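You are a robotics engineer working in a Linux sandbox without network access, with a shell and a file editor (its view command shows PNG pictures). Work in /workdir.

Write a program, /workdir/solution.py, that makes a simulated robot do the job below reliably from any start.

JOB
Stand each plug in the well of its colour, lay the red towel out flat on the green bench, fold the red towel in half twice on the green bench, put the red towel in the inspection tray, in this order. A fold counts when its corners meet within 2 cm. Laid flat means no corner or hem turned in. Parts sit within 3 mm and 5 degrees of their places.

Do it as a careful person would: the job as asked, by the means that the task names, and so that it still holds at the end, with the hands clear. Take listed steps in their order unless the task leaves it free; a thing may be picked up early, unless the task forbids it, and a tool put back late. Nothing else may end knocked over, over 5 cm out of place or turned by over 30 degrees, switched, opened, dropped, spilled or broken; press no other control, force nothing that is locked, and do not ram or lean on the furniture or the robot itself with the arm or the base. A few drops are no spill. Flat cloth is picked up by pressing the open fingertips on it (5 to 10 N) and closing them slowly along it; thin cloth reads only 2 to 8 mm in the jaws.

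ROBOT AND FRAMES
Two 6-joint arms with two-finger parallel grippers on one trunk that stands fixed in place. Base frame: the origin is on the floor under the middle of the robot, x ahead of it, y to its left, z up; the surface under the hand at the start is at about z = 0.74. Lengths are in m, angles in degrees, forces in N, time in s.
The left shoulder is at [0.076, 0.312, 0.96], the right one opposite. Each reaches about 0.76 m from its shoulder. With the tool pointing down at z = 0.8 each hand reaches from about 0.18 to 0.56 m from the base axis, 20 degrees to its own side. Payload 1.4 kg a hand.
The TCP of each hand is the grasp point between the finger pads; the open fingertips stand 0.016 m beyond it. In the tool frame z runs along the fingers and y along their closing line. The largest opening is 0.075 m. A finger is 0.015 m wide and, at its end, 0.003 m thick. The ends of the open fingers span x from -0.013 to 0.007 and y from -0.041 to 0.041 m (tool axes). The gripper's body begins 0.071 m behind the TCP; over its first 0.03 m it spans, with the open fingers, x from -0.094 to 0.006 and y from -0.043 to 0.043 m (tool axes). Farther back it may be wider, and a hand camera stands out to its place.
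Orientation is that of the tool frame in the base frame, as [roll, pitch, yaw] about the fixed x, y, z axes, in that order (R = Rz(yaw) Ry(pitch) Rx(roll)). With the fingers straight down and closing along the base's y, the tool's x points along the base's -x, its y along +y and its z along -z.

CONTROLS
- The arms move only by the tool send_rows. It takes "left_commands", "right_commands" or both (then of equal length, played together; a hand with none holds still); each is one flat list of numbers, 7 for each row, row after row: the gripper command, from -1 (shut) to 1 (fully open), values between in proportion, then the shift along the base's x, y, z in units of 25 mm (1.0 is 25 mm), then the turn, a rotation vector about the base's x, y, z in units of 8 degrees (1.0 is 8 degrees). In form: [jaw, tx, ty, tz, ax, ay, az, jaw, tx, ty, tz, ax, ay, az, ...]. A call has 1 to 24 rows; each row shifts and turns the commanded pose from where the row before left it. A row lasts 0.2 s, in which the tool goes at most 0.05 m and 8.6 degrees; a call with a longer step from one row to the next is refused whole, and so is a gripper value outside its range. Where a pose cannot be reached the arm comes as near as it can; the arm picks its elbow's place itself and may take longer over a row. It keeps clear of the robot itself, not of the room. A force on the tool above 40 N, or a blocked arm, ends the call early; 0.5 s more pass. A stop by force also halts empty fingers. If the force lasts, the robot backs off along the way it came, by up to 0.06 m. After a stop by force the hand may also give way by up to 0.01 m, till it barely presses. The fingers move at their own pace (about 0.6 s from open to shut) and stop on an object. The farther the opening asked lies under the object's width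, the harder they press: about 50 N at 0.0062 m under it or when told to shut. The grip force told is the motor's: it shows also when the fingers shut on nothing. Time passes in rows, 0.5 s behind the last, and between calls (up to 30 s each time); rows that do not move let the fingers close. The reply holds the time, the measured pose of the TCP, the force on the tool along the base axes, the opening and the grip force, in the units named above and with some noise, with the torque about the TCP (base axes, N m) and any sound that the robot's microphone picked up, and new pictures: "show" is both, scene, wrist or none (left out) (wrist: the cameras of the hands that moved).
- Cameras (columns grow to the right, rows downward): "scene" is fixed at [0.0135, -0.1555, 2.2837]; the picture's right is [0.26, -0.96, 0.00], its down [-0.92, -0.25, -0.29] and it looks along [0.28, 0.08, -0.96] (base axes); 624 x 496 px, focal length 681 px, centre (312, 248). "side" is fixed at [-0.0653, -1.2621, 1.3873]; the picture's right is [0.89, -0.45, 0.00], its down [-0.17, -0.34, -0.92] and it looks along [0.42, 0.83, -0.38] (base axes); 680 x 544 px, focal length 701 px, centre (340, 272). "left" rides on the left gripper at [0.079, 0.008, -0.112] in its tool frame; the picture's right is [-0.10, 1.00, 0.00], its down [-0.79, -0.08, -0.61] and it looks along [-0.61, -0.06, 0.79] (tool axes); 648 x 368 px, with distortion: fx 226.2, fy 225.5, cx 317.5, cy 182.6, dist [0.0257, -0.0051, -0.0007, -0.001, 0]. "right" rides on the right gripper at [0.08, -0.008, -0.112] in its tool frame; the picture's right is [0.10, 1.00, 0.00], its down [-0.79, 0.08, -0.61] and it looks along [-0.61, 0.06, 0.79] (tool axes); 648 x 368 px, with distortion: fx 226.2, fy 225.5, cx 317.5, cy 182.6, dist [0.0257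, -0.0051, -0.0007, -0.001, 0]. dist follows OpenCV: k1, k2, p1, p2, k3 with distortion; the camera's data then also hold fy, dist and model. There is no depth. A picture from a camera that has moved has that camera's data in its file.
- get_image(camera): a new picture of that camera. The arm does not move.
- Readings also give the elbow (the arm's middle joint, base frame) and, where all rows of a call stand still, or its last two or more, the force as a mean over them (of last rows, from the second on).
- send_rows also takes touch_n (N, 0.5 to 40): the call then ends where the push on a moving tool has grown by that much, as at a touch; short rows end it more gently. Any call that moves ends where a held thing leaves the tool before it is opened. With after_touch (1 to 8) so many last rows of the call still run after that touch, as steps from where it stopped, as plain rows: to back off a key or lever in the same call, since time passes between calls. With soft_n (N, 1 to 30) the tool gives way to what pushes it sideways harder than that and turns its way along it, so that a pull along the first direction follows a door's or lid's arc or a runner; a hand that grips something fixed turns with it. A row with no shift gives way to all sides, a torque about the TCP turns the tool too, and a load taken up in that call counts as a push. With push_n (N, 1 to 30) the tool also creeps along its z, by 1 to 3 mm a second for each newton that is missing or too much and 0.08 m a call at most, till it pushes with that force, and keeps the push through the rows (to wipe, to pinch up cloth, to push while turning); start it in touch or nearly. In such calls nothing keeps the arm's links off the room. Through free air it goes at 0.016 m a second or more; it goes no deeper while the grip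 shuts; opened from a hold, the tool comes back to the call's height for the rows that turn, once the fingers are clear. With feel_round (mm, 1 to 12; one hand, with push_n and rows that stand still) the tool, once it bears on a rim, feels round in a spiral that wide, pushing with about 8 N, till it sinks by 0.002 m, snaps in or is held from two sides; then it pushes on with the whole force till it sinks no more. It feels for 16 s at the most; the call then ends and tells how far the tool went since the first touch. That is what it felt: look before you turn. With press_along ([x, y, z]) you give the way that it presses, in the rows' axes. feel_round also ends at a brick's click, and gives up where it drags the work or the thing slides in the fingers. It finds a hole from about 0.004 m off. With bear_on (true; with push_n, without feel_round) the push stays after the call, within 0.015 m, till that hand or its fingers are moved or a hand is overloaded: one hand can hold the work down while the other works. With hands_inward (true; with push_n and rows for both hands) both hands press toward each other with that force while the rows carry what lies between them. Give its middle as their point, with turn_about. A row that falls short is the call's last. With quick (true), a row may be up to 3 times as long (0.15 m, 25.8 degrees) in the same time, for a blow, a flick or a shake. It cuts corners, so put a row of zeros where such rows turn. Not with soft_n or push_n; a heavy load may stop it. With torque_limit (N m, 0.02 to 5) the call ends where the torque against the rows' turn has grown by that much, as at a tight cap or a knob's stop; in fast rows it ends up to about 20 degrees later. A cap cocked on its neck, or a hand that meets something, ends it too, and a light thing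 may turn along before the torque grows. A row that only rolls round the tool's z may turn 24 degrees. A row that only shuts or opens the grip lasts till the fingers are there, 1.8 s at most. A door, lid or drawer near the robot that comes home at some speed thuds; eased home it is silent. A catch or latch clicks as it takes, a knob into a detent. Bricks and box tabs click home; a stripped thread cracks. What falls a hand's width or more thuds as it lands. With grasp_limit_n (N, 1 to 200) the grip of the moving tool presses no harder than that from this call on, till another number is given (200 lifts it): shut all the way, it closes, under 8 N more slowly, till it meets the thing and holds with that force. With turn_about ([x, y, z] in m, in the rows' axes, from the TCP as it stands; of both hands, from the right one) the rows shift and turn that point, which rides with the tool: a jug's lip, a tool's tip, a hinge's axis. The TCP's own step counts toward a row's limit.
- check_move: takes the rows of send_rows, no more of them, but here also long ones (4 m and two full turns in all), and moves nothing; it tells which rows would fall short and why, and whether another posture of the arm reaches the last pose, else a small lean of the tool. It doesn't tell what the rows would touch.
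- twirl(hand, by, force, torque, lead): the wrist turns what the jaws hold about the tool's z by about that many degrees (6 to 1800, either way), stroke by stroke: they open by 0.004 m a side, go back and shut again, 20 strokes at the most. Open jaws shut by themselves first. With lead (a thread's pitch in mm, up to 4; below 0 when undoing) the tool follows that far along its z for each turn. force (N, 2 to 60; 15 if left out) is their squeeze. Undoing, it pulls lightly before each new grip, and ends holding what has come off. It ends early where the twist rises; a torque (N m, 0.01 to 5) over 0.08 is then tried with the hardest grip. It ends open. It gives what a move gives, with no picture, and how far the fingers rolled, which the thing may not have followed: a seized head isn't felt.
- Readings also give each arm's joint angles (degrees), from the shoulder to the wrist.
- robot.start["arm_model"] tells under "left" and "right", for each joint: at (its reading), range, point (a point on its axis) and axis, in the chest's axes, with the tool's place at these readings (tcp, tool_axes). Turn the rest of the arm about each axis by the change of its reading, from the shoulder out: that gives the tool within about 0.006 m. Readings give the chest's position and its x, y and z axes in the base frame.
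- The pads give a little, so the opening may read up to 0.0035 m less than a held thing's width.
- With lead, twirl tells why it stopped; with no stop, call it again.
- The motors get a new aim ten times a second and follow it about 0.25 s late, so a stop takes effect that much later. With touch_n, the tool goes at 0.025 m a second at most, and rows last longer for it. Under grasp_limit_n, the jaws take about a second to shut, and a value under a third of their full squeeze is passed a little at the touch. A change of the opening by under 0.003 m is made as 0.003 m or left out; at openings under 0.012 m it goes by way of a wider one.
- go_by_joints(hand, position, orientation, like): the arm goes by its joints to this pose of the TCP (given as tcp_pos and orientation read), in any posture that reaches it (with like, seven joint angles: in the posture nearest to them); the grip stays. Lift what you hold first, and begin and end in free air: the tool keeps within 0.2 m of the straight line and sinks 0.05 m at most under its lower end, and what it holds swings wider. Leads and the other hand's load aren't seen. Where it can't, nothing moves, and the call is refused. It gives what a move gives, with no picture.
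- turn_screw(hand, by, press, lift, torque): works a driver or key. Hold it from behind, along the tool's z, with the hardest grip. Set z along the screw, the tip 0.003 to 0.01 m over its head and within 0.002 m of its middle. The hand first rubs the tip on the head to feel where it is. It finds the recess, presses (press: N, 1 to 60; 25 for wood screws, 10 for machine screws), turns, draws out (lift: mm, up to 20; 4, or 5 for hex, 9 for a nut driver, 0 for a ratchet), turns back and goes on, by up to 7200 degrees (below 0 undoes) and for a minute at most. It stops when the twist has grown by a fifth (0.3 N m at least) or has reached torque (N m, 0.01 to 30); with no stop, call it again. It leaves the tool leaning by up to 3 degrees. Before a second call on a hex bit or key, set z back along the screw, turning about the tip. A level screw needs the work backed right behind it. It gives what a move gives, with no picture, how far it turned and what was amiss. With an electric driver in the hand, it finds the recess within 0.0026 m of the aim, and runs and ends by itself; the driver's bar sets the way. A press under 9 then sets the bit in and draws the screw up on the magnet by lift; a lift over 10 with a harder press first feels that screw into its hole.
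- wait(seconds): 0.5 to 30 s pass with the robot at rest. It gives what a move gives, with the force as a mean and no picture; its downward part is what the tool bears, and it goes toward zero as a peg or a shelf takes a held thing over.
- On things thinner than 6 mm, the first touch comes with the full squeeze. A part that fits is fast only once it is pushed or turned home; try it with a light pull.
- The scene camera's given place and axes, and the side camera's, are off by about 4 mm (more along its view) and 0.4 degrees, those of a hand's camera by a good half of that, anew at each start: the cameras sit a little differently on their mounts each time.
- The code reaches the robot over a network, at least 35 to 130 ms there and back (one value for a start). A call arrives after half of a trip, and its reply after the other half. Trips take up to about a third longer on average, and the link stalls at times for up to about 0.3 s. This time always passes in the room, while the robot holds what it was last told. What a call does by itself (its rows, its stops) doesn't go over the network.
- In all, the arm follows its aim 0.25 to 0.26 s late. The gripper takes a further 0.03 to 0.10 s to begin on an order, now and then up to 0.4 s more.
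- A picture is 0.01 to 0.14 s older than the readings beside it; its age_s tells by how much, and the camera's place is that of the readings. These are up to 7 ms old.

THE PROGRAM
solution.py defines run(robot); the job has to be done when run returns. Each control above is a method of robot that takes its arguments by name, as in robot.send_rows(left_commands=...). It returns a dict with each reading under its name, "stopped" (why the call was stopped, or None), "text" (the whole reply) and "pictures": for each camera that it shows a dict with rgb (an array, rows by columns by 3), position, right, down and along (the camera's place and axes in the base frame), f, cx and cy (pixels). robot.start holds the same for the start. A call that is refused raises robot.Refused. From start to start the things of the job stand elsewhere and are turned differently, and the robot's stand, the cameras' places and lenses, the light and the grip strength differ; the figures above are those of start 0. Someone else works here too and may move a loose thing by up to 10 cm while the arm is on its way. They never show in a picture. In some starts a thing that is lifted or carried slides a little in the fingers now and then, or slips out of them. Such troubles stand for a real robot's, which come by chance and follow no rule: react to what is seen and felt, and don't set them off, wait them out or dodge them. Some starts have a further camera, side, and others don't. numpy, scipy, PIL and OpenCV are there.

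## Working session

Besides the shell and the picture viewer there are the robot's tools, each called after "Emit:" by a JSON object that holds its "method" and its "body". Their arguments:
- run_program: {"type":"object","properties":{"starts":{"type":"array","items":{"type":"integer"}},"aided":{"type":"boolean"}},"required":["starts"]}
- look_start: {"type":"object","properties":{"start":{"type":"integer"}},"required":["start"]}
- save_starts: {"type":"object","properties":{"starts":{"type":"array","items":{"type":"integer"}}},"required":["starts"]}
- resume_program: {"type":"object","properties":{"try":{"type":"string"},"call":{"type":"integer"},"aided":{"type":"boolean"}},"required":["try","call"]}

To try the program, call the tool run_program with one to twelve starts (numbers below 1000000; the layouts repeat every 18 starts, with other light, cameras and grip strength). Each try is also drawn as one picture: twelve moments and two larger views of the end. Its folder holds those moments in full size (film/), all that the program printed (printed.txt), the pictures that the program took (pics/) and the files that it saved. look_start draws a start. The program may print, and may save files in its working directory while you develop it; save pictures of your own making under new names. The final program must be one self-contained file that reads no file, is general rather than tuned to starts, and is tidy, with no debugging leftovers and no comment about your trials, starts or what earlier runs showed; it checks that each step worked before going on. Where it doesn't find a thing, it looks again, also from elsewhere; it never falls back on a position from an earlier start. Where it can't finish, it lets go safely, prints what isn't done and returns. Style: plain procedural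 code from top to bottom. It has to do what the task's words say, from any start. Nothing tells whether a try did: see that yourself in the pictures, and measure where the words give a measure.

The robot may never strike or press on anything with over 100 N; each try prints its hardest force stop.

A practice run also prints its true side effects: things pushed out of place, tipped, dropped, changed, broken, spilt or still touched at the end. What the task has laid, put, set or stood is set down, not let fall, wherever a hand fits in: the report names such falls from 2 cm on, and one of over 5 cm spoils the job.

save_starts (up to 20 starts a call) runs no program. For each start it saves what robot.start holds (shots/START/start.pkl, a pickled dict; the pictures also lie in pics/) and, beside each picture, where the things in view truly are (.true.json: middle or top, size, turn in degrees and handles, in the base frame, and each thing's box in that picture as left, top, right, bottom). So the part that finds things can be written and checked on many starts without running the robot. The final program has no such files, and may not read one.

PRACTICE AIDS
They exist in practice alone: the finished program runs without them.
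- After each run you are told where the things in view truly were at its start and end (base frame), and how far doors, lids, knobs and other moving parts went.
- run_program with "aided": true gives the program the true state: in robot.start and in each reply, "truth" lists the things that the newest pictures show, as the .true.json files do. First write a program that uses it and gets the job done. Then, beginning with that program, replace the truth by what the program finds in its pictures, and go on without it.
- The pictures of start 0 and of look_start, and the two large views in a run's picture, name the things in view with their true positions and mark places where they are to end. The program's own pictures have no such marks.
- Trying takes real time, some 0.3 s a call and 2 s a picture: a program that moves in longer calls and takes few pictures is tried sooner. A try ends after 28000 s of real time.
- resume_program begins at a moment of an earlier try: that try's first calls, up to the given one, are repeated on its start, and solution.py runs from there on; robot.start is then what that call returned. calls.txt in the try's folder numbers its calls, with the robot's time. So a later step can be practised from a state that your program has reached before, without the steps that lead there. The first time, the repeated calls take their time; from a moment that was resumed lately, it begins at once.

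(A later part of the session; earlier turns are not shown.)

```bash
cd /workdir; ls; ls src dev; wc -l src/*; ls runs | tail -12
```

```text
__pycache__
dev
pics
runs
shots
solution.py
src
start0
dev:
_all.py
a.png
b.png
base0.py
build.sh
devtools.py
exp_cal.py
exp_p1.py
exp_p2.py
exp_p3.py
exp_t1.py
fit0.py
fit1.py
fit2.py
fit3.py
fit4.py
fit5.py
fit6.py
fit7.py
fit8.py
fits.pkl
lib.py
mk2.py
mk3.py
mkset.py
obs.pkl
scenes0.png
scenes1.png
scenes2.png
set.pkl
set2.pkl
set3.pkl
t1.py
t10.py
t11.py
t12.py
t13.py
t14.py
t15.py
t16.py
t17.py
t18.py
t19.py
t2.py
t20.py
t21.py
t22.py
t23.py
t24.py
t25.py
t3.py
t4.py
t5.py
t6.py
t7.py
t8.py
t9.py
towel_exp.py

src:
00_head.py
10_geometry.py
20_arm.py
30_views.py
40_motion.py
50_calibrate.py
55_handles.py
60_plugs.py
62_plug_moves.py
70_cloth_moves.py
   70 src/00_head.py
  136 src/10_geometry.py
  102 src/20_arm.py
  205 src/30_views.py
  215 src/40_motion.py
  175 src/50_calibrate.py
  181 src/55_handles.py
  117 src/60_plugs.py
  291 src/62_plug_moves.py
   82 src/70_cloth_moves.py
 1574 total
007_start10
007_start14
007_start15
007_start16
007_start19
007_start21
008_start0
008_start14
008_start15
008_start19
008_start21
008_start5
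```

```bash
cd /workdir; cat src/00_head.py src/10_geometry.py src/20_arm.py
```

```text
"""Stand six plugs in their wells, then flatten a towel, fold it twice and lay it in the tray.

All places are kept in the bench frame: origin in the middle of the bench top, x away from
the robot, y to its left, z up. Lengths are in m.
"""
import itertools
from types import SimpleNamespace as Record

import cv2
import numpy as np
from scipy import ndimage
from scipy.optimize import least_squares

EX, EY, EZ = np.eye(3)
HANDS = ("left", "right")

# The things of the job.
BENCH_Z = 0.74
BENCH_HALF = np.array([0.3497, 0.4593])
BENCH_BEVEL = 0.0012
RACK_TOP = 0.024
RACK_HALF = np.array([0.0385, 0.1203])
WELLS_MIDDLE = np.array([0.0078, 0.0019, 0.0])
WELL_PITCH = 0.040
WELL_FLOOR = 0.008
TRAY_FLOOR = 0.004
TRAY_AHEAD = 0.161
TRAY_HALF = 0.119
COLOURS = ("white", "yellow", "orange", "green", "blue", "black")
FOOT_RADIUS = {colour: 0.009 + 0.0015 * i for i, colour in enumerate(COLOURS)}
FOOT_TOP = 0.020
PLUG_TOP = 0.056
HANDLE_RADIUS = 0.0072
LYING_HEIGHT = 0.0095
LYING_TILT = dict(zip(COLOURS, np.radians([93, 96, 97, 100, 100, 94])))
TOWEL_SIDE = 0.30

# The robot.
ARM_BASE = {"left": np.array([0.06, 0.3, 0.96]), "right": np.array([0.06, -0.3, 0.96])}
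SHOULDER_OUT, UPPER_ARM, FOREARM, WRIST = 0.02, 0.264, 0.2523, 0.074
FOREARM_BEND = np.radians(13.76)
TCP_FROM_WRIST = np.array([0.044, 0.0, 0.1665])
JOINT_RANGE = np.radians([[-148, 148], [-88, 118], [22, 175], [-88, 88], [-88, 88], [-118, 118]])
SLAB = ([-0.12, -0.425, 0.80], [0.148, 0.425, 0.865])
POST = ([-0.14, -0.05, 0.0], [-0.02, 0.05, 2.0])
FULL_OPEN = 0.075
TIP = 0.016

# Handling the plugs.
GRIP_HEIGHT = 0.045
PLUG_OPENING = 0.030
CARRY_RISE = 0.09
RELAY_COST = 3.0
HOLDS = list(itertools.product(HANDS, (0, 12, 24, 36, 46, 54, 60, -15, -30, -42, -48)))
TOUCH = 12.0

# Handling the towel.
CLOTH_LEAST = 0.0008

# The map of the bench: x down the rows, y along the columns.
CELL = 0.002
MAP_HALF = BENCH_HALF + 0.10


class Trouble(Exception):
    """A step of the job could not be done."""


class Slipped(Exception):
    """A hand has lost what it held."""


# ---------------------------------------------------------------- geometry

def unit(v):
    v = np.asarray(v, float)
    return v / np.maximum(np.linalg.norm(v, axis=-1, keepdims=True), 1e-12)


def length(v):
    return np.linalg.norm(v, axis=-1)


def rotation(vector):
    return cv2.Rodrigues(np.asarray(vector, float))[0]


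def rotation_vector(matrix):
    return cv2.Rodrigues(np.ascontiguousarray(matrix))[0].ravel()


def at_height(xy, z):
    xy = np.asarray(xy, float)[..., :2]
    return np.concatenate([xy, np.full(xy.shape[:-1] + (1,), z)], -1)


def heading(v):
    return np.arctan2(v[1], v[0])


def direction(angle):
    return np.array([np.cos(angle), np.sin(angle), 0.0])


def tool_axes(yaw, lean=0.0, toward=None):
    """Fingers down with the camera behind them as seen along yaw, then leant so that
    the fingers point toward a heading (by default toward yaw)."""
    toward = yaw if toward is None else toward
    return rotation(np.cross(direction(toward), EZ) * lean) @ rotation(EZ * yaw) @ np.diag([-1.0, 1.0, -1.0])


def project(view, points):
    local = (np.asarray(points, float) - view.place) @ view.axes
    x, y = np.moveaxis(local[..., :2] / np.maximum(local[..., 2:], 1e-4), -1, 0)
    k1, k2, p1, p2, k3 = view.dist
    r2 = np.minimum(x * x + y * y, 4.0)
    gain = 1 + k1 * r2 + k2 * r2 ** 2 + k3 * r2 ** 3
    bent = [x * gain + 2 * p1 * x * y + p2 * (r2 + 2 * x * x), y * gain + p1 * (r2 + 2 * y * y) + 2 * p2 * x * y]
    return np.stack(bent, -1) * view.focal + view.centre


def rays(view, pixels):
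    pixels = np.asarray(pixels, float)
    lens = np.array([[view.focal[0], 0, view.centre[0]], [0, view.focal[1], view.centre[1]], [0, 0, 1]])
    flat = cv2.undistortPoints(pixels.reshape(-1, 1, 2), lens, view.dist).reshape(pixels.shape)
    return unit(at_height(flat, 1.0) @ view.axes.T)


def on_plane(view, pixels, z=0.0):
    ray = rays(view, pixels)
    return view.place + ray * ((z - view.place[2]) / np.minimum(ray[..., 2:], -1e-3))


def in_picture(view, pixels, border=1):
    height, width = view.rgb.shape[:2]
    return np.all((pixels >= border) & (pixels <= np.array([width, height]) - 1 - border), -1)


def sample(image, pixels):
    """Values of an image between its pixels."""
    pixels = np.asarray(pixels, np.float32)
    flat = pixels.reshape(-1, 2)
    flat = np.vstack([flat, np.zeros((-len(flat) % 256, 2), np.float32)]).reshape(-1, 256, 2)
    values = cv2.remap(image.astype(np.float32, copy=False), flat, None, cv2.INTER_LINEAR,
                       borderMode=cv2.BORDER_REPLICATE)
    return values.reshape((-1,) + image.shape[2:])[:pixels.size // 2].reshape(pixels.shape[:-1] + image.shape[2:])


def shape_mask(view, corners):
    """The pixels that a convex shape covers."""
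    points = np.vstack([np.linspace(a, b, 12) for a, b in itertools.combinations(corners, 2)])
    points = points[unit(points - view.place) @ view.axes[:, 2] > 0.45]
    mask = np.zeros(view.light.shape, np.uint8)
    if len(points) > 2:
        cv2.fillConvexPoly(mask, cv2.convexHull(np.round(project(view, points)).astype(np.int32)), 1)
    return mask > 0


def nudged(view, change):
    """The view with its camera shifted by change[:3] and turned by change[3:]."""
    return Record(**{**vars(view), "place": view.place + change[:3], "axes": rotation(change[3:]) @ view.axes})


def map_points(z=0.0):
    x, y = (np.arange(-half, half, CELL) + CELL / 2 for half in MAP_HALF)
    return at_height(np.stack(np.meshgrid(x, y, indexing="ij"), -1), z)


def map_place(cells):
    return (np.asarray(cells, float) + 0.5) * CELL - MAP_HALF


def map_value(chart, points):
    cells = (np.asarray(points, float)[..., :2] + MAP_HALF) / CELL - 0.5
    return sample(chart, cells[..., ::-1])


def top_view(view, image, z=0.0):
    """An image of this view, laid out on the map at height z; zero where the view ends."""
    pixels = project(view, map_points(z)).astype(np.float32)
    return cv2.remap(image.astype(np.float32), pixels, None, cv2.INTER_LINEAR)


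def blobs(mask):
    """The connected parts of a mask, largest first."""
    count, labels, stats, _ = cv2.connectedComponentsWithStats(mask.astype(np.uint8))
    order = 1 + np.argsort(-stats[1:, cv2.CC_STAT_AREA])
    return [labels == i for i in order[:12]]


def disc(radius):
    return cv2.getStructuringElement(cv2.MORPH_ELLIPSE, (2 * radius + 1, 2 * radius + 1))


def grown(mask, radius):
    return cv2.dilate(mask.astype(np.uint8), disc(radius)) > 0


def shrunk(mask, radius):
    return cv2.erode(mask.astype(np.uint8), disc(radius)) > 0


def bounding_rectangle(points):
    """Middle, short and long side, and the heading of the short side."""
    middle, (a, b), angle = cv2.minAreaRect(np.asarray(points, np.float32)[:, :2] * 1000)
    return np.array(middle) / 1000, min(a, b) / 1000, max(a, b) / 1000, np.radians(angle + (0 if a < b else 90))


# ---------------------------------------------------------------- the arm and its errors

def chain(hand, q):
    """TCP, tool axes, and the places of shoulder, elbow and the two wrist joints, in the base frame."""
    axes = rotation(EZ * q[0])
    shoulder = ARM_BASE[hand] + SHOULDER_OUT * axes[:, 0]
    along = lambda angle: np.sin(angle) * axes[:, 0] + np.cos(angle) * EZ
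    elbow = shoulder + UPPER_ARM * along(q[1])
    wrist = elbow + FOREARM * along(q[1] + q[2] - FOREARM_BEND)
    cuff = wrist + WRIST * along(q[1] + q[2] + q[3])
    tool = axes @ rotation(EY * (q[1] + q[2] + q[3])) @ rotation(EX * q[4]) @ rotation(EZ * q[5])
    return cuff + tool @ TCP_FROM_WRIST, tool, np.array([shoulder, elbow, wrist, cuff])


def joints_for(hand, place, axes):
    """Joint angles for a pose in the base frame; the elbow's is far out of range if the pose is too far."""
    cuff = place - axes @ TCP_FROM_WRIST - ARM_BASE[hand]
    turn = heading(cuff)
    local = rotation(-EZ * turn) @ axes
    pitch = np.arctan2(local[0, 2], local[2, 2]) % (2 * np.pi)
    out = length(cuff[:2]) - SHOULDER_OUT - WRIST * np.sin(pitch)
    up = cuff[2] - WRIST * np.cos(pitch)
    cosine = (out ** 2 + up ** 2 - UPPER_ARM ** 2 - FOREARM ** 2) / (2 * UPPER_ARM * FOREARM)
    bend = np.arccos(np.clip(cosine, -1, 1)) - 3 * max(cosine - 1, 0)
    lift = np.arctan2(out, up) - np.arctan2(FOREARM * np.sin(bend), UPPER_ARM + FOREARM * np.cos(bend))
    return np.array([turn, lift, bend + FOREARM_BEND, pitch - lift - bend - FOREARM_BEND,
                     -np.arcsin(np.clip(local[1, 2], -1, 1)), np.arctan2(local[1, 0], local[1, 1])])


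def read_pose(reply, hand):
    roll, pitch, yaw = np.radians(reply[hand + "_orientation"])
    return np.array(reply[hand + "_tcp_pos"]), rotation(EZ * yaw) @ rotation(EY * pitch) @ rotation(EX * roll)


def read_joints(job, hand):
    return joints_for(hand, *read_pose(job.reply, hand))


def joint_errors(q, errors):
    """Offsets of the six joints, with the sag of the three that carry the arm."""
    hand_load = 0.2 * np.sin(q[1] + q[2] + q[3])
    elbow_load = 0.8 * np.sin(q[1] + q[2] - FOREARM_BEND) + hand_load
    loads = np.array([1.2 * np.sin(q[1]) + elbow_load, elbow_load, hand_load])
    return errors[:6] + np.r_[0, errors[6:9] * loads, 0, 0]


def true_pose(job, hand, q, errors=None):
    """Where the tool really is on the bench when the motors read q."""
    errors = job.arms[hand].errors if errors is None else errors
    place, axes, _ = chain(hand, q + joint_errors(q, errors))
    tilt = rotation([*errors[18:20], 0.0])
    return (ARM_BASE[hand] + errors[9:12] + tilt @ (place - ARM_BASE[hand]) - job.origin) @ job.frame, job.frame.T @ tilt @ axes


def motor_joints(job, hand, place, axes):
    """What the motors must read for the tool to be really at this pose."""
    errors = job.arms[hand].errors
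    tilt = rotation([*errors[18:20], 0.0])
    from_base = job.frame @ place + job.origin - errors[9:12] - ARM_BASE[hand]
    q = joints_for(hand, ARM_BASE[hand] + from_base @ tilt, tilt.T @ job.frame @ axes)
    return q - joint_errors(q - joint_errors(q, errors), errors)


def pose(job, hand):
    return true_pose(job, hand, read_joints(job, hand))


def slack(q):
    """Degrees left to the nearest end of a joint's range."""
    return np.degrees(np.minimum(q - JOINT_RANGE[:, 0], JOINT_RANGE[:, 1] - q).min())


def reach(job, hand, place, axes):
    return slack(motor_joints(job, hand, np.asarray(place, float), axes))


def arm_base(job, hand):
    return (ARM_BASE[hand] - job.origin) @ job.frame


def camera_pose(job, hand, q, errors):
    """Place and axes of a hand's camera."""
    place, axes = true_pose(job, hand, q, errors)
    arm = job.arms[hand]
    return place + axes @ (arm.mount_place + errors[12:15]), axes @ rotation(errors[15:18]) @ arm.mount_axes


def new_arm(start, hand):
    """The errors of an arm: 6 joint offsets, 3 sags, the shift of its base, shift and turn of its camera, 2 base tilts."""
    place, axes = read_pose(start, hand)
    view = raw_view(start["pictures"][hand])
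    usual_errors = np.r_[np.radians([0, 0.25, -0.1, 0, 0, 0, 0.33, 0.6, 0.5]), 0.002, 0, -0.0037, 0, 0, -0.002, 0, 0, 0, 0, -0.015]
    spread = np.r_[np.radians([0.7, 0.7, 0.7, 3.2, 2.0, 2.0, 0.3, 0.6, 0.5]), [0.006] * 3, [0.002] * 3, [0.005] * 3, 0.004, 0.006]
    # The readings are about right at the fingertips, so a joint's offset comes with a shift that offsets it.
    link = np.eye(len(spread))
    usual = np.radians([0, 25, 95, 55, 0, 0])
    for i in range(6):
        link[9:12, i] = (chain(hand, usual)[0] - chain(hand, usual + 1e-4 * np.eye(6)[i])[0]) / 1e-4
    return Record(errors=usual_errors, doubt=link @ np.diag(spread ** 2) @ link.T, opening=start[hand + "_grip_width"],
                  least_width=-1.0, mount_place=axes.T @ (view.place - place), mount_axes=axes.T @ view.axes)
```

```bash
cd /workdir; cat src/30_views.py src/40_motion.py
```

```text
# ---------------------------------------------------------------- pictures and the fixed things in them

def raw_view(picture):
    rgb = np.asarray(picture["rgb"], np.float32)
    return Record(rgb=rgb, place=np.array(picture["position"], float),
                  axes=np.stack([picture["right"], picture["down"], picture["along"]], 1).astype(float),
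                  focal=np.array([picture["f"], picture.get("fy", picture["f"])]),
                  centre=np.array([picture["cx"], picture["cy"]]),
                  dist=np.array(picture.get("dist", np.zeros(5)), float))


def add_colours(view):
    """Take the colour cast out by the greys in the picture, and add maps of the colours that matter."""
    some = view.rgb[::4, ::4].reshape(-1, 3)
    some = some[(some.min(1) > 25) & (some.max(1) < 245)]
    shares = some / some.mean(1, keepdims=True)
    cast = np.ones(3)
    for width in (0.14, 0.09, 0.06):
        grey = length(shares - cast) < width
        cast = np.median(shares[grey], 0) if grey.sum() > 50 else cast
    view.rgb = (view.rgb / cast).astype(np.float32)
    view.soft = cv2.GaussianBlur(view.rgb, (0, 0), 0.7)
    red, green, blue = np.moveaxis(view.soft, -1, 0)
    view.light = (red + green + blue) / 3
    total = 3 * view.light + 30
    view.bench = np.clip(np.minimum(green - red, 1.6 * (green - blue)) / total / 0.09, -0.3, 1.2)
    view.wood = np.clip(np.minimum(red - blue, 1.6 * (green - blue)) / total / 0.13, -0.3, 1.2)
    view.red = (red - green - np.abs(green - blue)) / total / 0.25
    view.shades = handle_shades(view)
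    return view


def rectangle_edges(half, count):
    """Points on the sides of a rectangle about the origin, and the way inward at each."""
    points, inward = [], []
    for axis, sign in itertools.product((0, 1), (-1, 1)):
        n = max(4, int(count * half[1 - axis] / half.sum() / 2))
        side = np.zeros((n, 3))
        side[:, axis] = sign * half[axis]
        side[:, 1 - axis] = np.linspace(-0.94, 0.94, n) * half[1 - axis]
        points.append(side)
        inward.append(np.tile(-sign * np.eye(3)[axis], (n, 1)))
    return np.vstack(points), np.vstack(inward)


def bench_edges():
    points, inward = rectangle_edges(BENCH_HALF, 260)
    return Record(points=points - BENCH_BEVEL * EZ, inward=inward, colour="bench")


def in_rack(rack, points):
    """From the frame of the wooden rack of wells (its middle and heading) to the bench frame."""
    return np.asarray(points, float) @ rotation(EZ * rack[2]).T + [rack[0], rack[1], 0.0]


def well_place(rack, colour):
    return in_rack(rack, WELLS_MIDDLE + (2.5 - COLOURS.index(colour)) * WELL_PITCH * EY)


def tray_height(job, points, margin=0.0):
    """How high the tray stands at these places, with its rim and its rack made wider by a margin."""
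    local = ((at_height(points, 0.0) - at_height(job.rack, 0.0)) @ rotation(EZ * job.rack[2]))[..., :2]
    from_floor = np.abs(local - [TRAY_AHEAD, 0]).max(-1)
    high = (from_floor < TRAY_HALF + 0.008 + margin) | np.all(np.abs(local) < RACK_HALF + 0.008 + margin, -1)
    return np.where(from_floor < TRAY_HALF - margin, TRAY_FLOOR, high * RACK_TOP)


def rack_edges(rack):
    points, inward = rectangle_edges(RACK_HALF, 90)
    return Record(points=in_rack(rack, points + RACK_TOP * EZ), inward=inward @ rotation(EZ * rack[2]).T, colour="wood")


def well_edges(rack, colours):
    ring = np.array([direction(angle) for angle in np.arange(16) * np.pi / 8])
    points = [well_place(rack, c) + ring * (FOOT_RADIUS[c] + 0.0003) + (RACK_TOP - 0.0015) * EZ for c in colours]
    return Record(points=np.reshape(points, (-1, 3)), inward=np.tile(ring, (len(colours), 1)), colour="well")


def edge_pixels(view, edges):
    """Which of the edge points are in view, their pixels, and the way inward in the picture."""
    pixels = project(view, edges.points)
    seen = in_picture(view, pixels, 3) & (unit(edges.points - view.place) @ view.axes[:, 2] > 0.45)
    along = project(view, edges.points + 0.001 * np.cross(edges.inward, EZ)) - pixels
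    across = unit(along[:, ::-1] * [-1, 1])
    across *= np.sign(np.sum(across * (project(view, edges.points + 0.001 * edges.inward) - pixels), 1))[:, None]
    return np.flatnonzero(seen), pixels[seen], across[seen]


def find_edges(view, edges, span):
    """Search across each edge, span pixels either way. Returns the indices, pixels and normals of the finds."""
    index, pixels, across = edge_pixels(view, edges)
    if len(index) == 0:
        return index, pixels, across
    steps = np.arange(-span - 2, span + 2.1, 0.5)
    lines = pixels[:, None] + steps[None, :, None] * across[:, None]
    if edges.colour == "well":
        light = sample(view.light, lines)
        rise = (light[:, 8:] - light[:, :-8]) / (light[:, 8:] + 10) * (sample(view.wood, lines)[:, 8:] > 0.5) * 1.5
    else:
        colour = sample(getattr(view, edges.colour), lines)
        rise = colour[:, 8:] - np.maximum(colour[:, :-8], 0)
    usable = in_picture(view, lines) & (sample(view.hidden, lines) < 0.5)
    rise = rise * (usable[:, 8:] & usable[:, :-8])
    best = np.argmax(rise - 0.1 * np.abs(steps[4:-4]) / max(span, 4), 1)
    rows = np.arange(len(best))
    found = rise[rows, best] > 0.4
    near = best[:, None] + np.arange(9)
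    slope = length(np.gradient(sample(view.soft, lines), axis=1))[rows[:, None], near]
    weight = np.maximum(slope - 0.5 * slope.max(1, keepdims=True), 0) + 1e-9
    offset = (weight * steps[near]).sum(1) / weight.sum(1)
    return index[found], (pixels + offset[:, None] * across)[found], across[found]


def fit_edges(view_of, edges_of, doubt, spans, start=None):
    """Fit parameters (expected to be zero within the covariance doubt) so that model edges meet those in a picture.
    Returns them, their new covariance, and how many points agree."""
    values = np.zeros(len(doubt)) if start is None else start
    whiten = np.linalg.cholesky(np.linalg.inv(doubt)).T
    for span in spans:
        finds = [find_edges(view_of(values), edges, span) if span < 6 or edges.colour != "well" else None
                 for edges in edges_of(values)]
        scale = max(0.6, span / 7)

        def misses(trial):
            view = view_of(trial)
            return np.concatenate([np.sum((project(view, edges.points[find[0]]) - find[1]) * find[2], 1)
                                   for edges, find in zip(edges_of(trial), finds) if find is not None])

        for _ in range(5):
            miss = misses(values)
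            slopes = np.stack([(misses(values + 1e-5 * step) - miss) / 1e-5 for step in np.eye(len(values))], 1)
            weight = 1 / (1 + (miss / scale) ** 2) / (2 * scale)
            system = np.vstack([slopes * weight[:, None], whiten])
            values = values - np.linalg.lstsq(system, np.r_[miss * weight, whiten @ values], rcond=None)[0]
    return values, np.linalg.inv(system.T @ system), int(np.sum(np.abs(misses(values)) < 1.0))


def find_bench(job):
    """Set the bench frame from the scene camera, and correct that camera by the bench's known shape."""
    view = add_colours(raw_view(job.robot.get_image(camera="scene")["pictures"]["scene"]))
    view.hidden = np.zeros_like(view.light)
    parts = blobs(grown(shrunk(view.bench > 0.5, 1), 1))
    if not parts:
        return False
    green = sum(part for part in parts if part.sum() > 0.02 * parts[0].sum()) > 0
    middle, short, long, yaw = bounding_rectangle(on_plane(view, np.argwhere(green)[:, ::-1], BENCH_Z))
    if max(abs(short - 2 * BENCH_HALF[0]), abs(long - 2 * BENCH_HALF[1])) > 0.08:
        return False
    yaw += np.pi * (direction(yaw)[:2] @ middle < 0)

    def from_bench(change):
        origin, frame = at_height(middle + change[:2], BENCH_Z), rotation(EZ * (yaw + change[2]))
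        moved = nudged(view, change[3:])
        moved.place, moved.axes = (moved.place - origin) @ frame, frame.T @ moved.axes
        return moved

    doubt = np.diag(np.array([0.03, 0.03, 0.05, 0.004, 0.004, 0.012, 0.006, 0.006, 0.006]) ** 2)
    change, _, agreeing = fit_edges(from_bench, lambda _: [bench_edges()], doubt, (16, 8, 4, 2.5))
    job.origin, job.frame = at_height(middle + change[:2], BENCH_Z), rotation(EZ * (yaw + change[2]))
    job.scene = from_bench(change)
    return agreeing > 90


def scene_view(job, reply=None):
    picture = (reply or job.robot.get_image(camera="scene"))["pictures"]["scene"]
    view = add_colours(raw_view(picture))
    view.place, view.axes = job.scene.place, job.scene.axes
    view.hidden = (arm_mask(job, view, "left") | arm_mask(job, view, "right") | stand_mask(job, view)).astype(np.float32)
    dev_view(job, "scene", view, picture)  #DEV
    return view


def rack_likeness(view, rack):
    """How well the view shows wood on the rack, neither wood nor bench in the tray, and bench round the two."""
    def mean(image, points):
        pixels = project(view, in_rack(rack, points))
        seen = sample(view.hidden, pixels) < 0.5
        return np.sum(np.clip(sample(image, pixels), 0, 1) * seen) / max(seen.sum(), 1)

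    grid = np.stack(np.meshgrid(*[np.linspace(-0.9, 0.9, 12)] * 2), -1).reshape(-1, 2)
    ring = rectangle_edges(np.array([0.19, 0.145]), 60)[0] + (TRAY_AHEAD - RACK_HALF[0]) * EX
    return (mean(view.wood, at_height(grid * RACK_HALF, RACK_TOP)) + mean(view.bench, ring)
            - mean(np.maximum(view.wood, view.bench), at_height(grid * TRAY_HALF + [TRAY_AHEAD, 0], TRAY_FLOOR)))


def find_rack(view):
    """Middle and heading of the wooden rack of wells, which lies across the near end of the tray; or None.
    A part of it may be hidden."""
    wood = top_view(view, view.wood, RACK_TOP) > 0.55
    wood &= np.all(np.abs(map_points()[..., :2]) < BENCH_HALF, -1)
    guesses = []
    for part in blobs(shrunk(grown(wood, 2), 2))[:4]:
        middle, *sides, yaw = bounding_rectangle(map_place(np.argwhere(part)))
        for quarter, flush in itertools.product(range(4), itertools.product((-1, 0, 1), repeat=2)):
            spare, turn = RACK_HALF - np.roll(sides, quarter) / 2, yaw + quarter * np.pi / 2
            if spare.min() > -0.012 and part.sum() * CELL ** 2 > 0.004:
                guesses.append(np.r_[middle + rotation(EZ * turn)[:2, :2] @ (flush * spare), turn])
    if not guesses:
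        return None
    guess = max(guesses, key=lambda rack: rack_likeness(view, rack))
    change, _, agreeing = fit_edges(lambda _: view, lambda change: [rack_edges(guess + change)],
                                    np.diag([0.01, 0.01, 0.08]) ** 2, (5, 3, 2))
    return guess + change if agreeing > 28 and rack_likeness(view, guess + change) > 0.65 else None


# ---------------------------------------------------------------- moving

def finger_corners(opening, side):
    """Corners of a hull round one finger, in the tool frame."""
    levels = ((TIP, -0.010, 0.003), (-0.064, -0.094, 0.027))
    return np.array([[x, side * (opening / 2 + y), z] for z, back, thick in levels
                     for x in (back, 0.006) for y in (0.0, thick)])


def arm_balls(job, hand, q, opening=FULL_OPEN):
    """Middles and radii of balls that cover the hand and the arm, in the bench frame."""
    place, axes, (shoulder, elbow, wrist, cuff) = chain(hand, q)
    half = opening / 2
    tool = np.array([[-0.002, side * (half + 0.002), 0.008, 0.009] for side in (-1, 1)]
                    + [[-0.018, side * (half + 0.006), -0.022, 0.022] for side in (-1, 1)]
                    + [[x, side * (half + 0.010), -0.056, 0.020] for side in (-1, 1) for x in (-0.008, -0.044, -0.078)]
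                    + [[-0.044, 0, -0.085, 0.056], [-0.044, 0, -0.140, 0.036], [0.030, 0, -0.125, 0.020],
                       [0.085, 0, -0.117, 0.028]])
    motor = cuff + 0.055 * unit(np.cross(cuff - wrist, np.cross(EZ, direction(q[0]))))
    links = [motor, cuff, (cuff + wrist) / 2, *np.linspace(wrist, elbow, 6), *np.linspace(elbow, shoulder, 5)[1:]]
    middles = np.vstack([place + tool[:, :3] @ axes.T, links])
    return (middles - job.origin) @ job.frame, np.r_[tool[:, 3], 0.04, 0.045, 0.06, [0.045] * 5, 0.06, [0.045] * 4]


def arm_mask(job, view, hand):
    """The pixels of a view that an arm may cover."""
    mask = np.zeros(view.light.shape, np.uint8)
    for middle, radius in zip(*arm_balls(job, hand, read_joints(job, hand), job.reply[hand + "_grip_width"])):
        depth = (middle - view.place) @ view.axes[:, 2]
        if depth > 0.4 * length(middle - view.place):
            size = view.focal[0] * (1.15 * radius + 0.015) * length(middle - view.place) / depth ** 2
            cv2.circle(mask, tuple(np.round(project(view, middle)).astype(int).tolist()), int(size), 1, -1)
    return mask > 0


def stand_mask(job, view):
    """The pixels of a view that the slab under the arms covers."""
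    return shape_mask(view, (np.array(list(itertools.product(*np.transpose(SLAB)))) - job.origin) @ job.frame)


def box_distance(points, low, high):
    return length(np.maximum(np.maximum(low - points, points - high), 0))


def leaflet_distance(job, points):
    if job.leaflet is None:
        return np.ones(np.shape(points)[:-1])
    local = (points - job.leaflet.foot) @ job.leaflet.axes
    return box_distance(local, [0, -job.leaflet.half, -0.2], [0.3, job.leaflet.half, 0.315])


def fixed_distance(job, points):
    """Distance of points from the robot's own stand and from the leaflet."""
    in_base = points @ job.frame.T + job.origin
    return np.min([box_distance(in_base, *SLAB), box_distance(in_base, *POST), leaflet_distance(job, points)], 0)


def arm_gap(balls, others):
    return (length(balls[0][:, None] - others[0]) - balls[1][:, None] - others[1]).min()


def room(job, hand, q, opening=FULL_OPEN, other=None):
    """Least gap between this arm and the stand, the leaflet and the other arm."""
    middles, radii = arm_balls(job, hand, q, opening)
    gap = (fixed_distance(job, middles) - radii)[:-2].min()
    return gap if other is None else min(gap, arm_gap((middles, radii), other))


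def other_hand(hand):
    return HANDS[1 - HANDS.index(hand)]


def other_balls(job, hand):
    return arm_balls(job, other_hand(hand), read_joints(job, other_hand(hand)))


def send(job, rows, **options):
    """Play rows (by hand) in calls of 24 at most, until one is stopped."""
    count = len(next(iter(rows.values())))
    show = options.pop("show", None)
    for first in range(0, count, 24):
        commands = {hand + "_commands": np.ravel(steps[first:first + 24]).tolist() for hand, steps in rows.items()}
        last = {"show": show} if show and first + 24 >= count else {}
        job.reply = job.robot.send_rows(**commands, **options, **last)
        for hand in HANDS:
            if job.reply[hand + "_grip_width"] < job.arms[hand].least_width:
                job.arms[hand].least_width = -1.0
                raise Slipped(hand)
        if job.reply["stopped"]:
            return False
    return True


def jaw(job, hand):
    return float(np.clip(2 * job.arms[hand].opening / FULL_OPEN - 1, -1, 1))


def follow(job, paths, speed=0.15, rest=0, **options):
    """Lead hands through poses of the motors (base frame) in straight lines, in step with each other."""
    rows = {hand: [] for hand in paths}
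    here = {hand: read_pose(job.reply, hand) for hand in paths}
    for goals in zip(*paths.values()):
        goals = dict(zip(paths, goals))
        steps = {hand: np.r_[(goals[hand][0] - here[hand][0]) / 0.025,
                             np.degrees(rotation_vector(goals[hand][1] @ here[hand][1].T)) / 8] for hand in paths}
        count = max(1, *(int(np.ceil(max(length(step[:3]) / (8 * speed), length(step[3:]) / min(1.0, 8 * speed))))
                         for step in steps.values()))
        for hand in paths:
            rows[hand] += [[jaw(job, hand), *steps[hand] / count]] * count
        here = goals
    for hand in paths:
        rows[hand] += [[jaw(job, hand), 0, 0, 0, 0, 0, 0]] * rest
    return send(job, rows, **options)


def move(job, paths, **options):
    """Lead hands through true poses (bench frame) in straight lines."""
    return follow(job, {hand: [chain(hand, motor_joints(job, hand, np.asarray(place, float), axes))[:2]
                               for place, axes in path] for hand, path in paths.items()}, **options)


def shift(job, hand, by, **options):
    place, axes = read_pose(job.reply, hand)
    return follow(job, {hand: [(place + job.frame @ by, axes)]}, **options)


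def set_jaws(job, hands, opening, rows=1, **options):
    """Open or shut the jaws of one hand or of several, over so many rows."""
    steps = {}
    for hand in [hands] if isinstance(hands, str) else hands:
        before = 2 * job.reply[hand + "_grip_width"] / FULL_OPEN - 1
        job.arms[hand].opening, job.arms[hand].least_width = opening, -1.0
        steps[hand] = [[value, 0, 0, 0, 0, 0, 0] for value in np.linspace(min(before, 1), jaw(job, hand), rows + 1)[1:]]
    return send(job, steps, **options)


def joint_path(job, hand, goal, height):
    """Joint angles from here to the goal with the fingertips at least so high, clear of everything; or None."""
    here, other = read_joints(job, hand), other_balls(job, hand)
    opening = job.reply[hand + "_grip_width"]

    def raised(q, by):
        place, axes, _ = chain(hand, q)
        return joints_for(hand, place + by * EZ, axes)

    def tip_height(q):
        return chain(hand, q)[0][2] - TIP - job.origin[2]

    wanted = min(0.015, room(job, hand, here, opening, other) - 0.003, room(job, hand, goal, opening, other) - 0.003)
    lowest = min(height, tip_height(here), tip_height(goal)) - 0.01
    folded = lambda q: np.r_[q[0], FOLDED[1:5], q[5]]
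    for stops in ([], [raised((here + goal) / 2, 0.05)], [raised(here, 0.06), raised(goal, 0.06)],
                  [raised(here, 0.14), raised(goal, 0.14)], [folded((here + goal) / 2)], [folded(here), folded(goal)]):
        stops = [here, *stops, goal]
        path = []
        for a, b in zip(stops, stops[1:]):
            turn = np.degrees(max(np.abs(b - a).max(), length(rotation_vector(chain(hand, b)[1] @ chain(hand, a)[1].T))))
            path += list(np.linspace(a, b, 2 + int(max(turn / 7.5, length(chain(hand, b)[0] - chain(hand, a)[0]) / 0.036)))[1:])
        if all(slack(q) > min(0, slack(here)) and tip_height(q) > lowest and room(job, hand, q, opening, other) > wanted
               for q in path):
            return path
    return None


def swing(job, hand, goal, height=0.10, **options):
    """Go through free air to these joint angles."""
    path = joint_path(job, hand, goal, height)
    if path is None or min(arm_gap(arm_balls(job, hand, q), other_balls(job, hand)) for q in path) < 0.05:
        park(job, other_hand(hand), away=True)
        path = joint_path(job, hand, goal, height)
    if path is None:
        raise Trouble("the %s arm has no clear way" % hand)
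    return follow(job, {hand: [chain(hand, q)[:2] for q in path]}, **{"speed": 0.22, **options})


def travel(job, hand, place, axes, height=0.10, **options):
    """Go to a pose by way of free air: up, across and down."""
    here, held = pose(job, hand)
    if here[2] - TIP < height - 0.01:
        move(job, {hand: [(at_height(here, height + TIP), held)]})
    if place[2] - TIP >= height - 0.01:
        return swing(job, hand, motor_joints(job, hand, place, axes), height, **options)
    swing(job, hand, motor_joints(job, hand, at_height(place, height + TIP), axes), height)
    return move(job, {hand: [(place, axes)]}, **options)


FOLDED = np.radians([0, -28, 118, 82, 0, 0])


def covered_share(job, hand, q, points):
    """The share of these points that the arm would hide from the scene camera."""
    middles, radii = arm_balls(job, hand, q)
    sights = unit(points - job.scene.place)
    off = length(np.cross(sights[:, None], middles - job.scene.place))
    return np.mean(np.any(off < 1.15 * radii + 0.02, 1))


def park(job, hand, keep_in_view=None, away=False):
    """Fold the arm out of the way of the other one, or out of the scene camera's sight of some points."""
    here = read_joints(job, hand)
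    if keep_in_view is not None and covered_share(job, hand, here, keep_in_view) == 0:
        return
    outward = 1 if hand == "left" else -1
    choices = [np.r_[np.radians(turn) * outward, FOLDED[1:]] for turn in ([75] if away else range(-60, 136, 15))]
    cost = lambda q: abs(q[0] - here[0]) + (0 if away else 300 * covered_share(job, hand, q, keep_in_view))
    place, axes = pose(job, hand)
    if place[2] < 0.10:
        move(job, {hand: [(at_height(place, 0.11), axes)]})
    for q in sorted(choices, key=cost):
        path = joint_path(job, hand, q, 0.10)
        if path is not None:
            follow(job, {hand: [chain(hand, step)[:2] for step in path]}, speed=0.22)
            return
```

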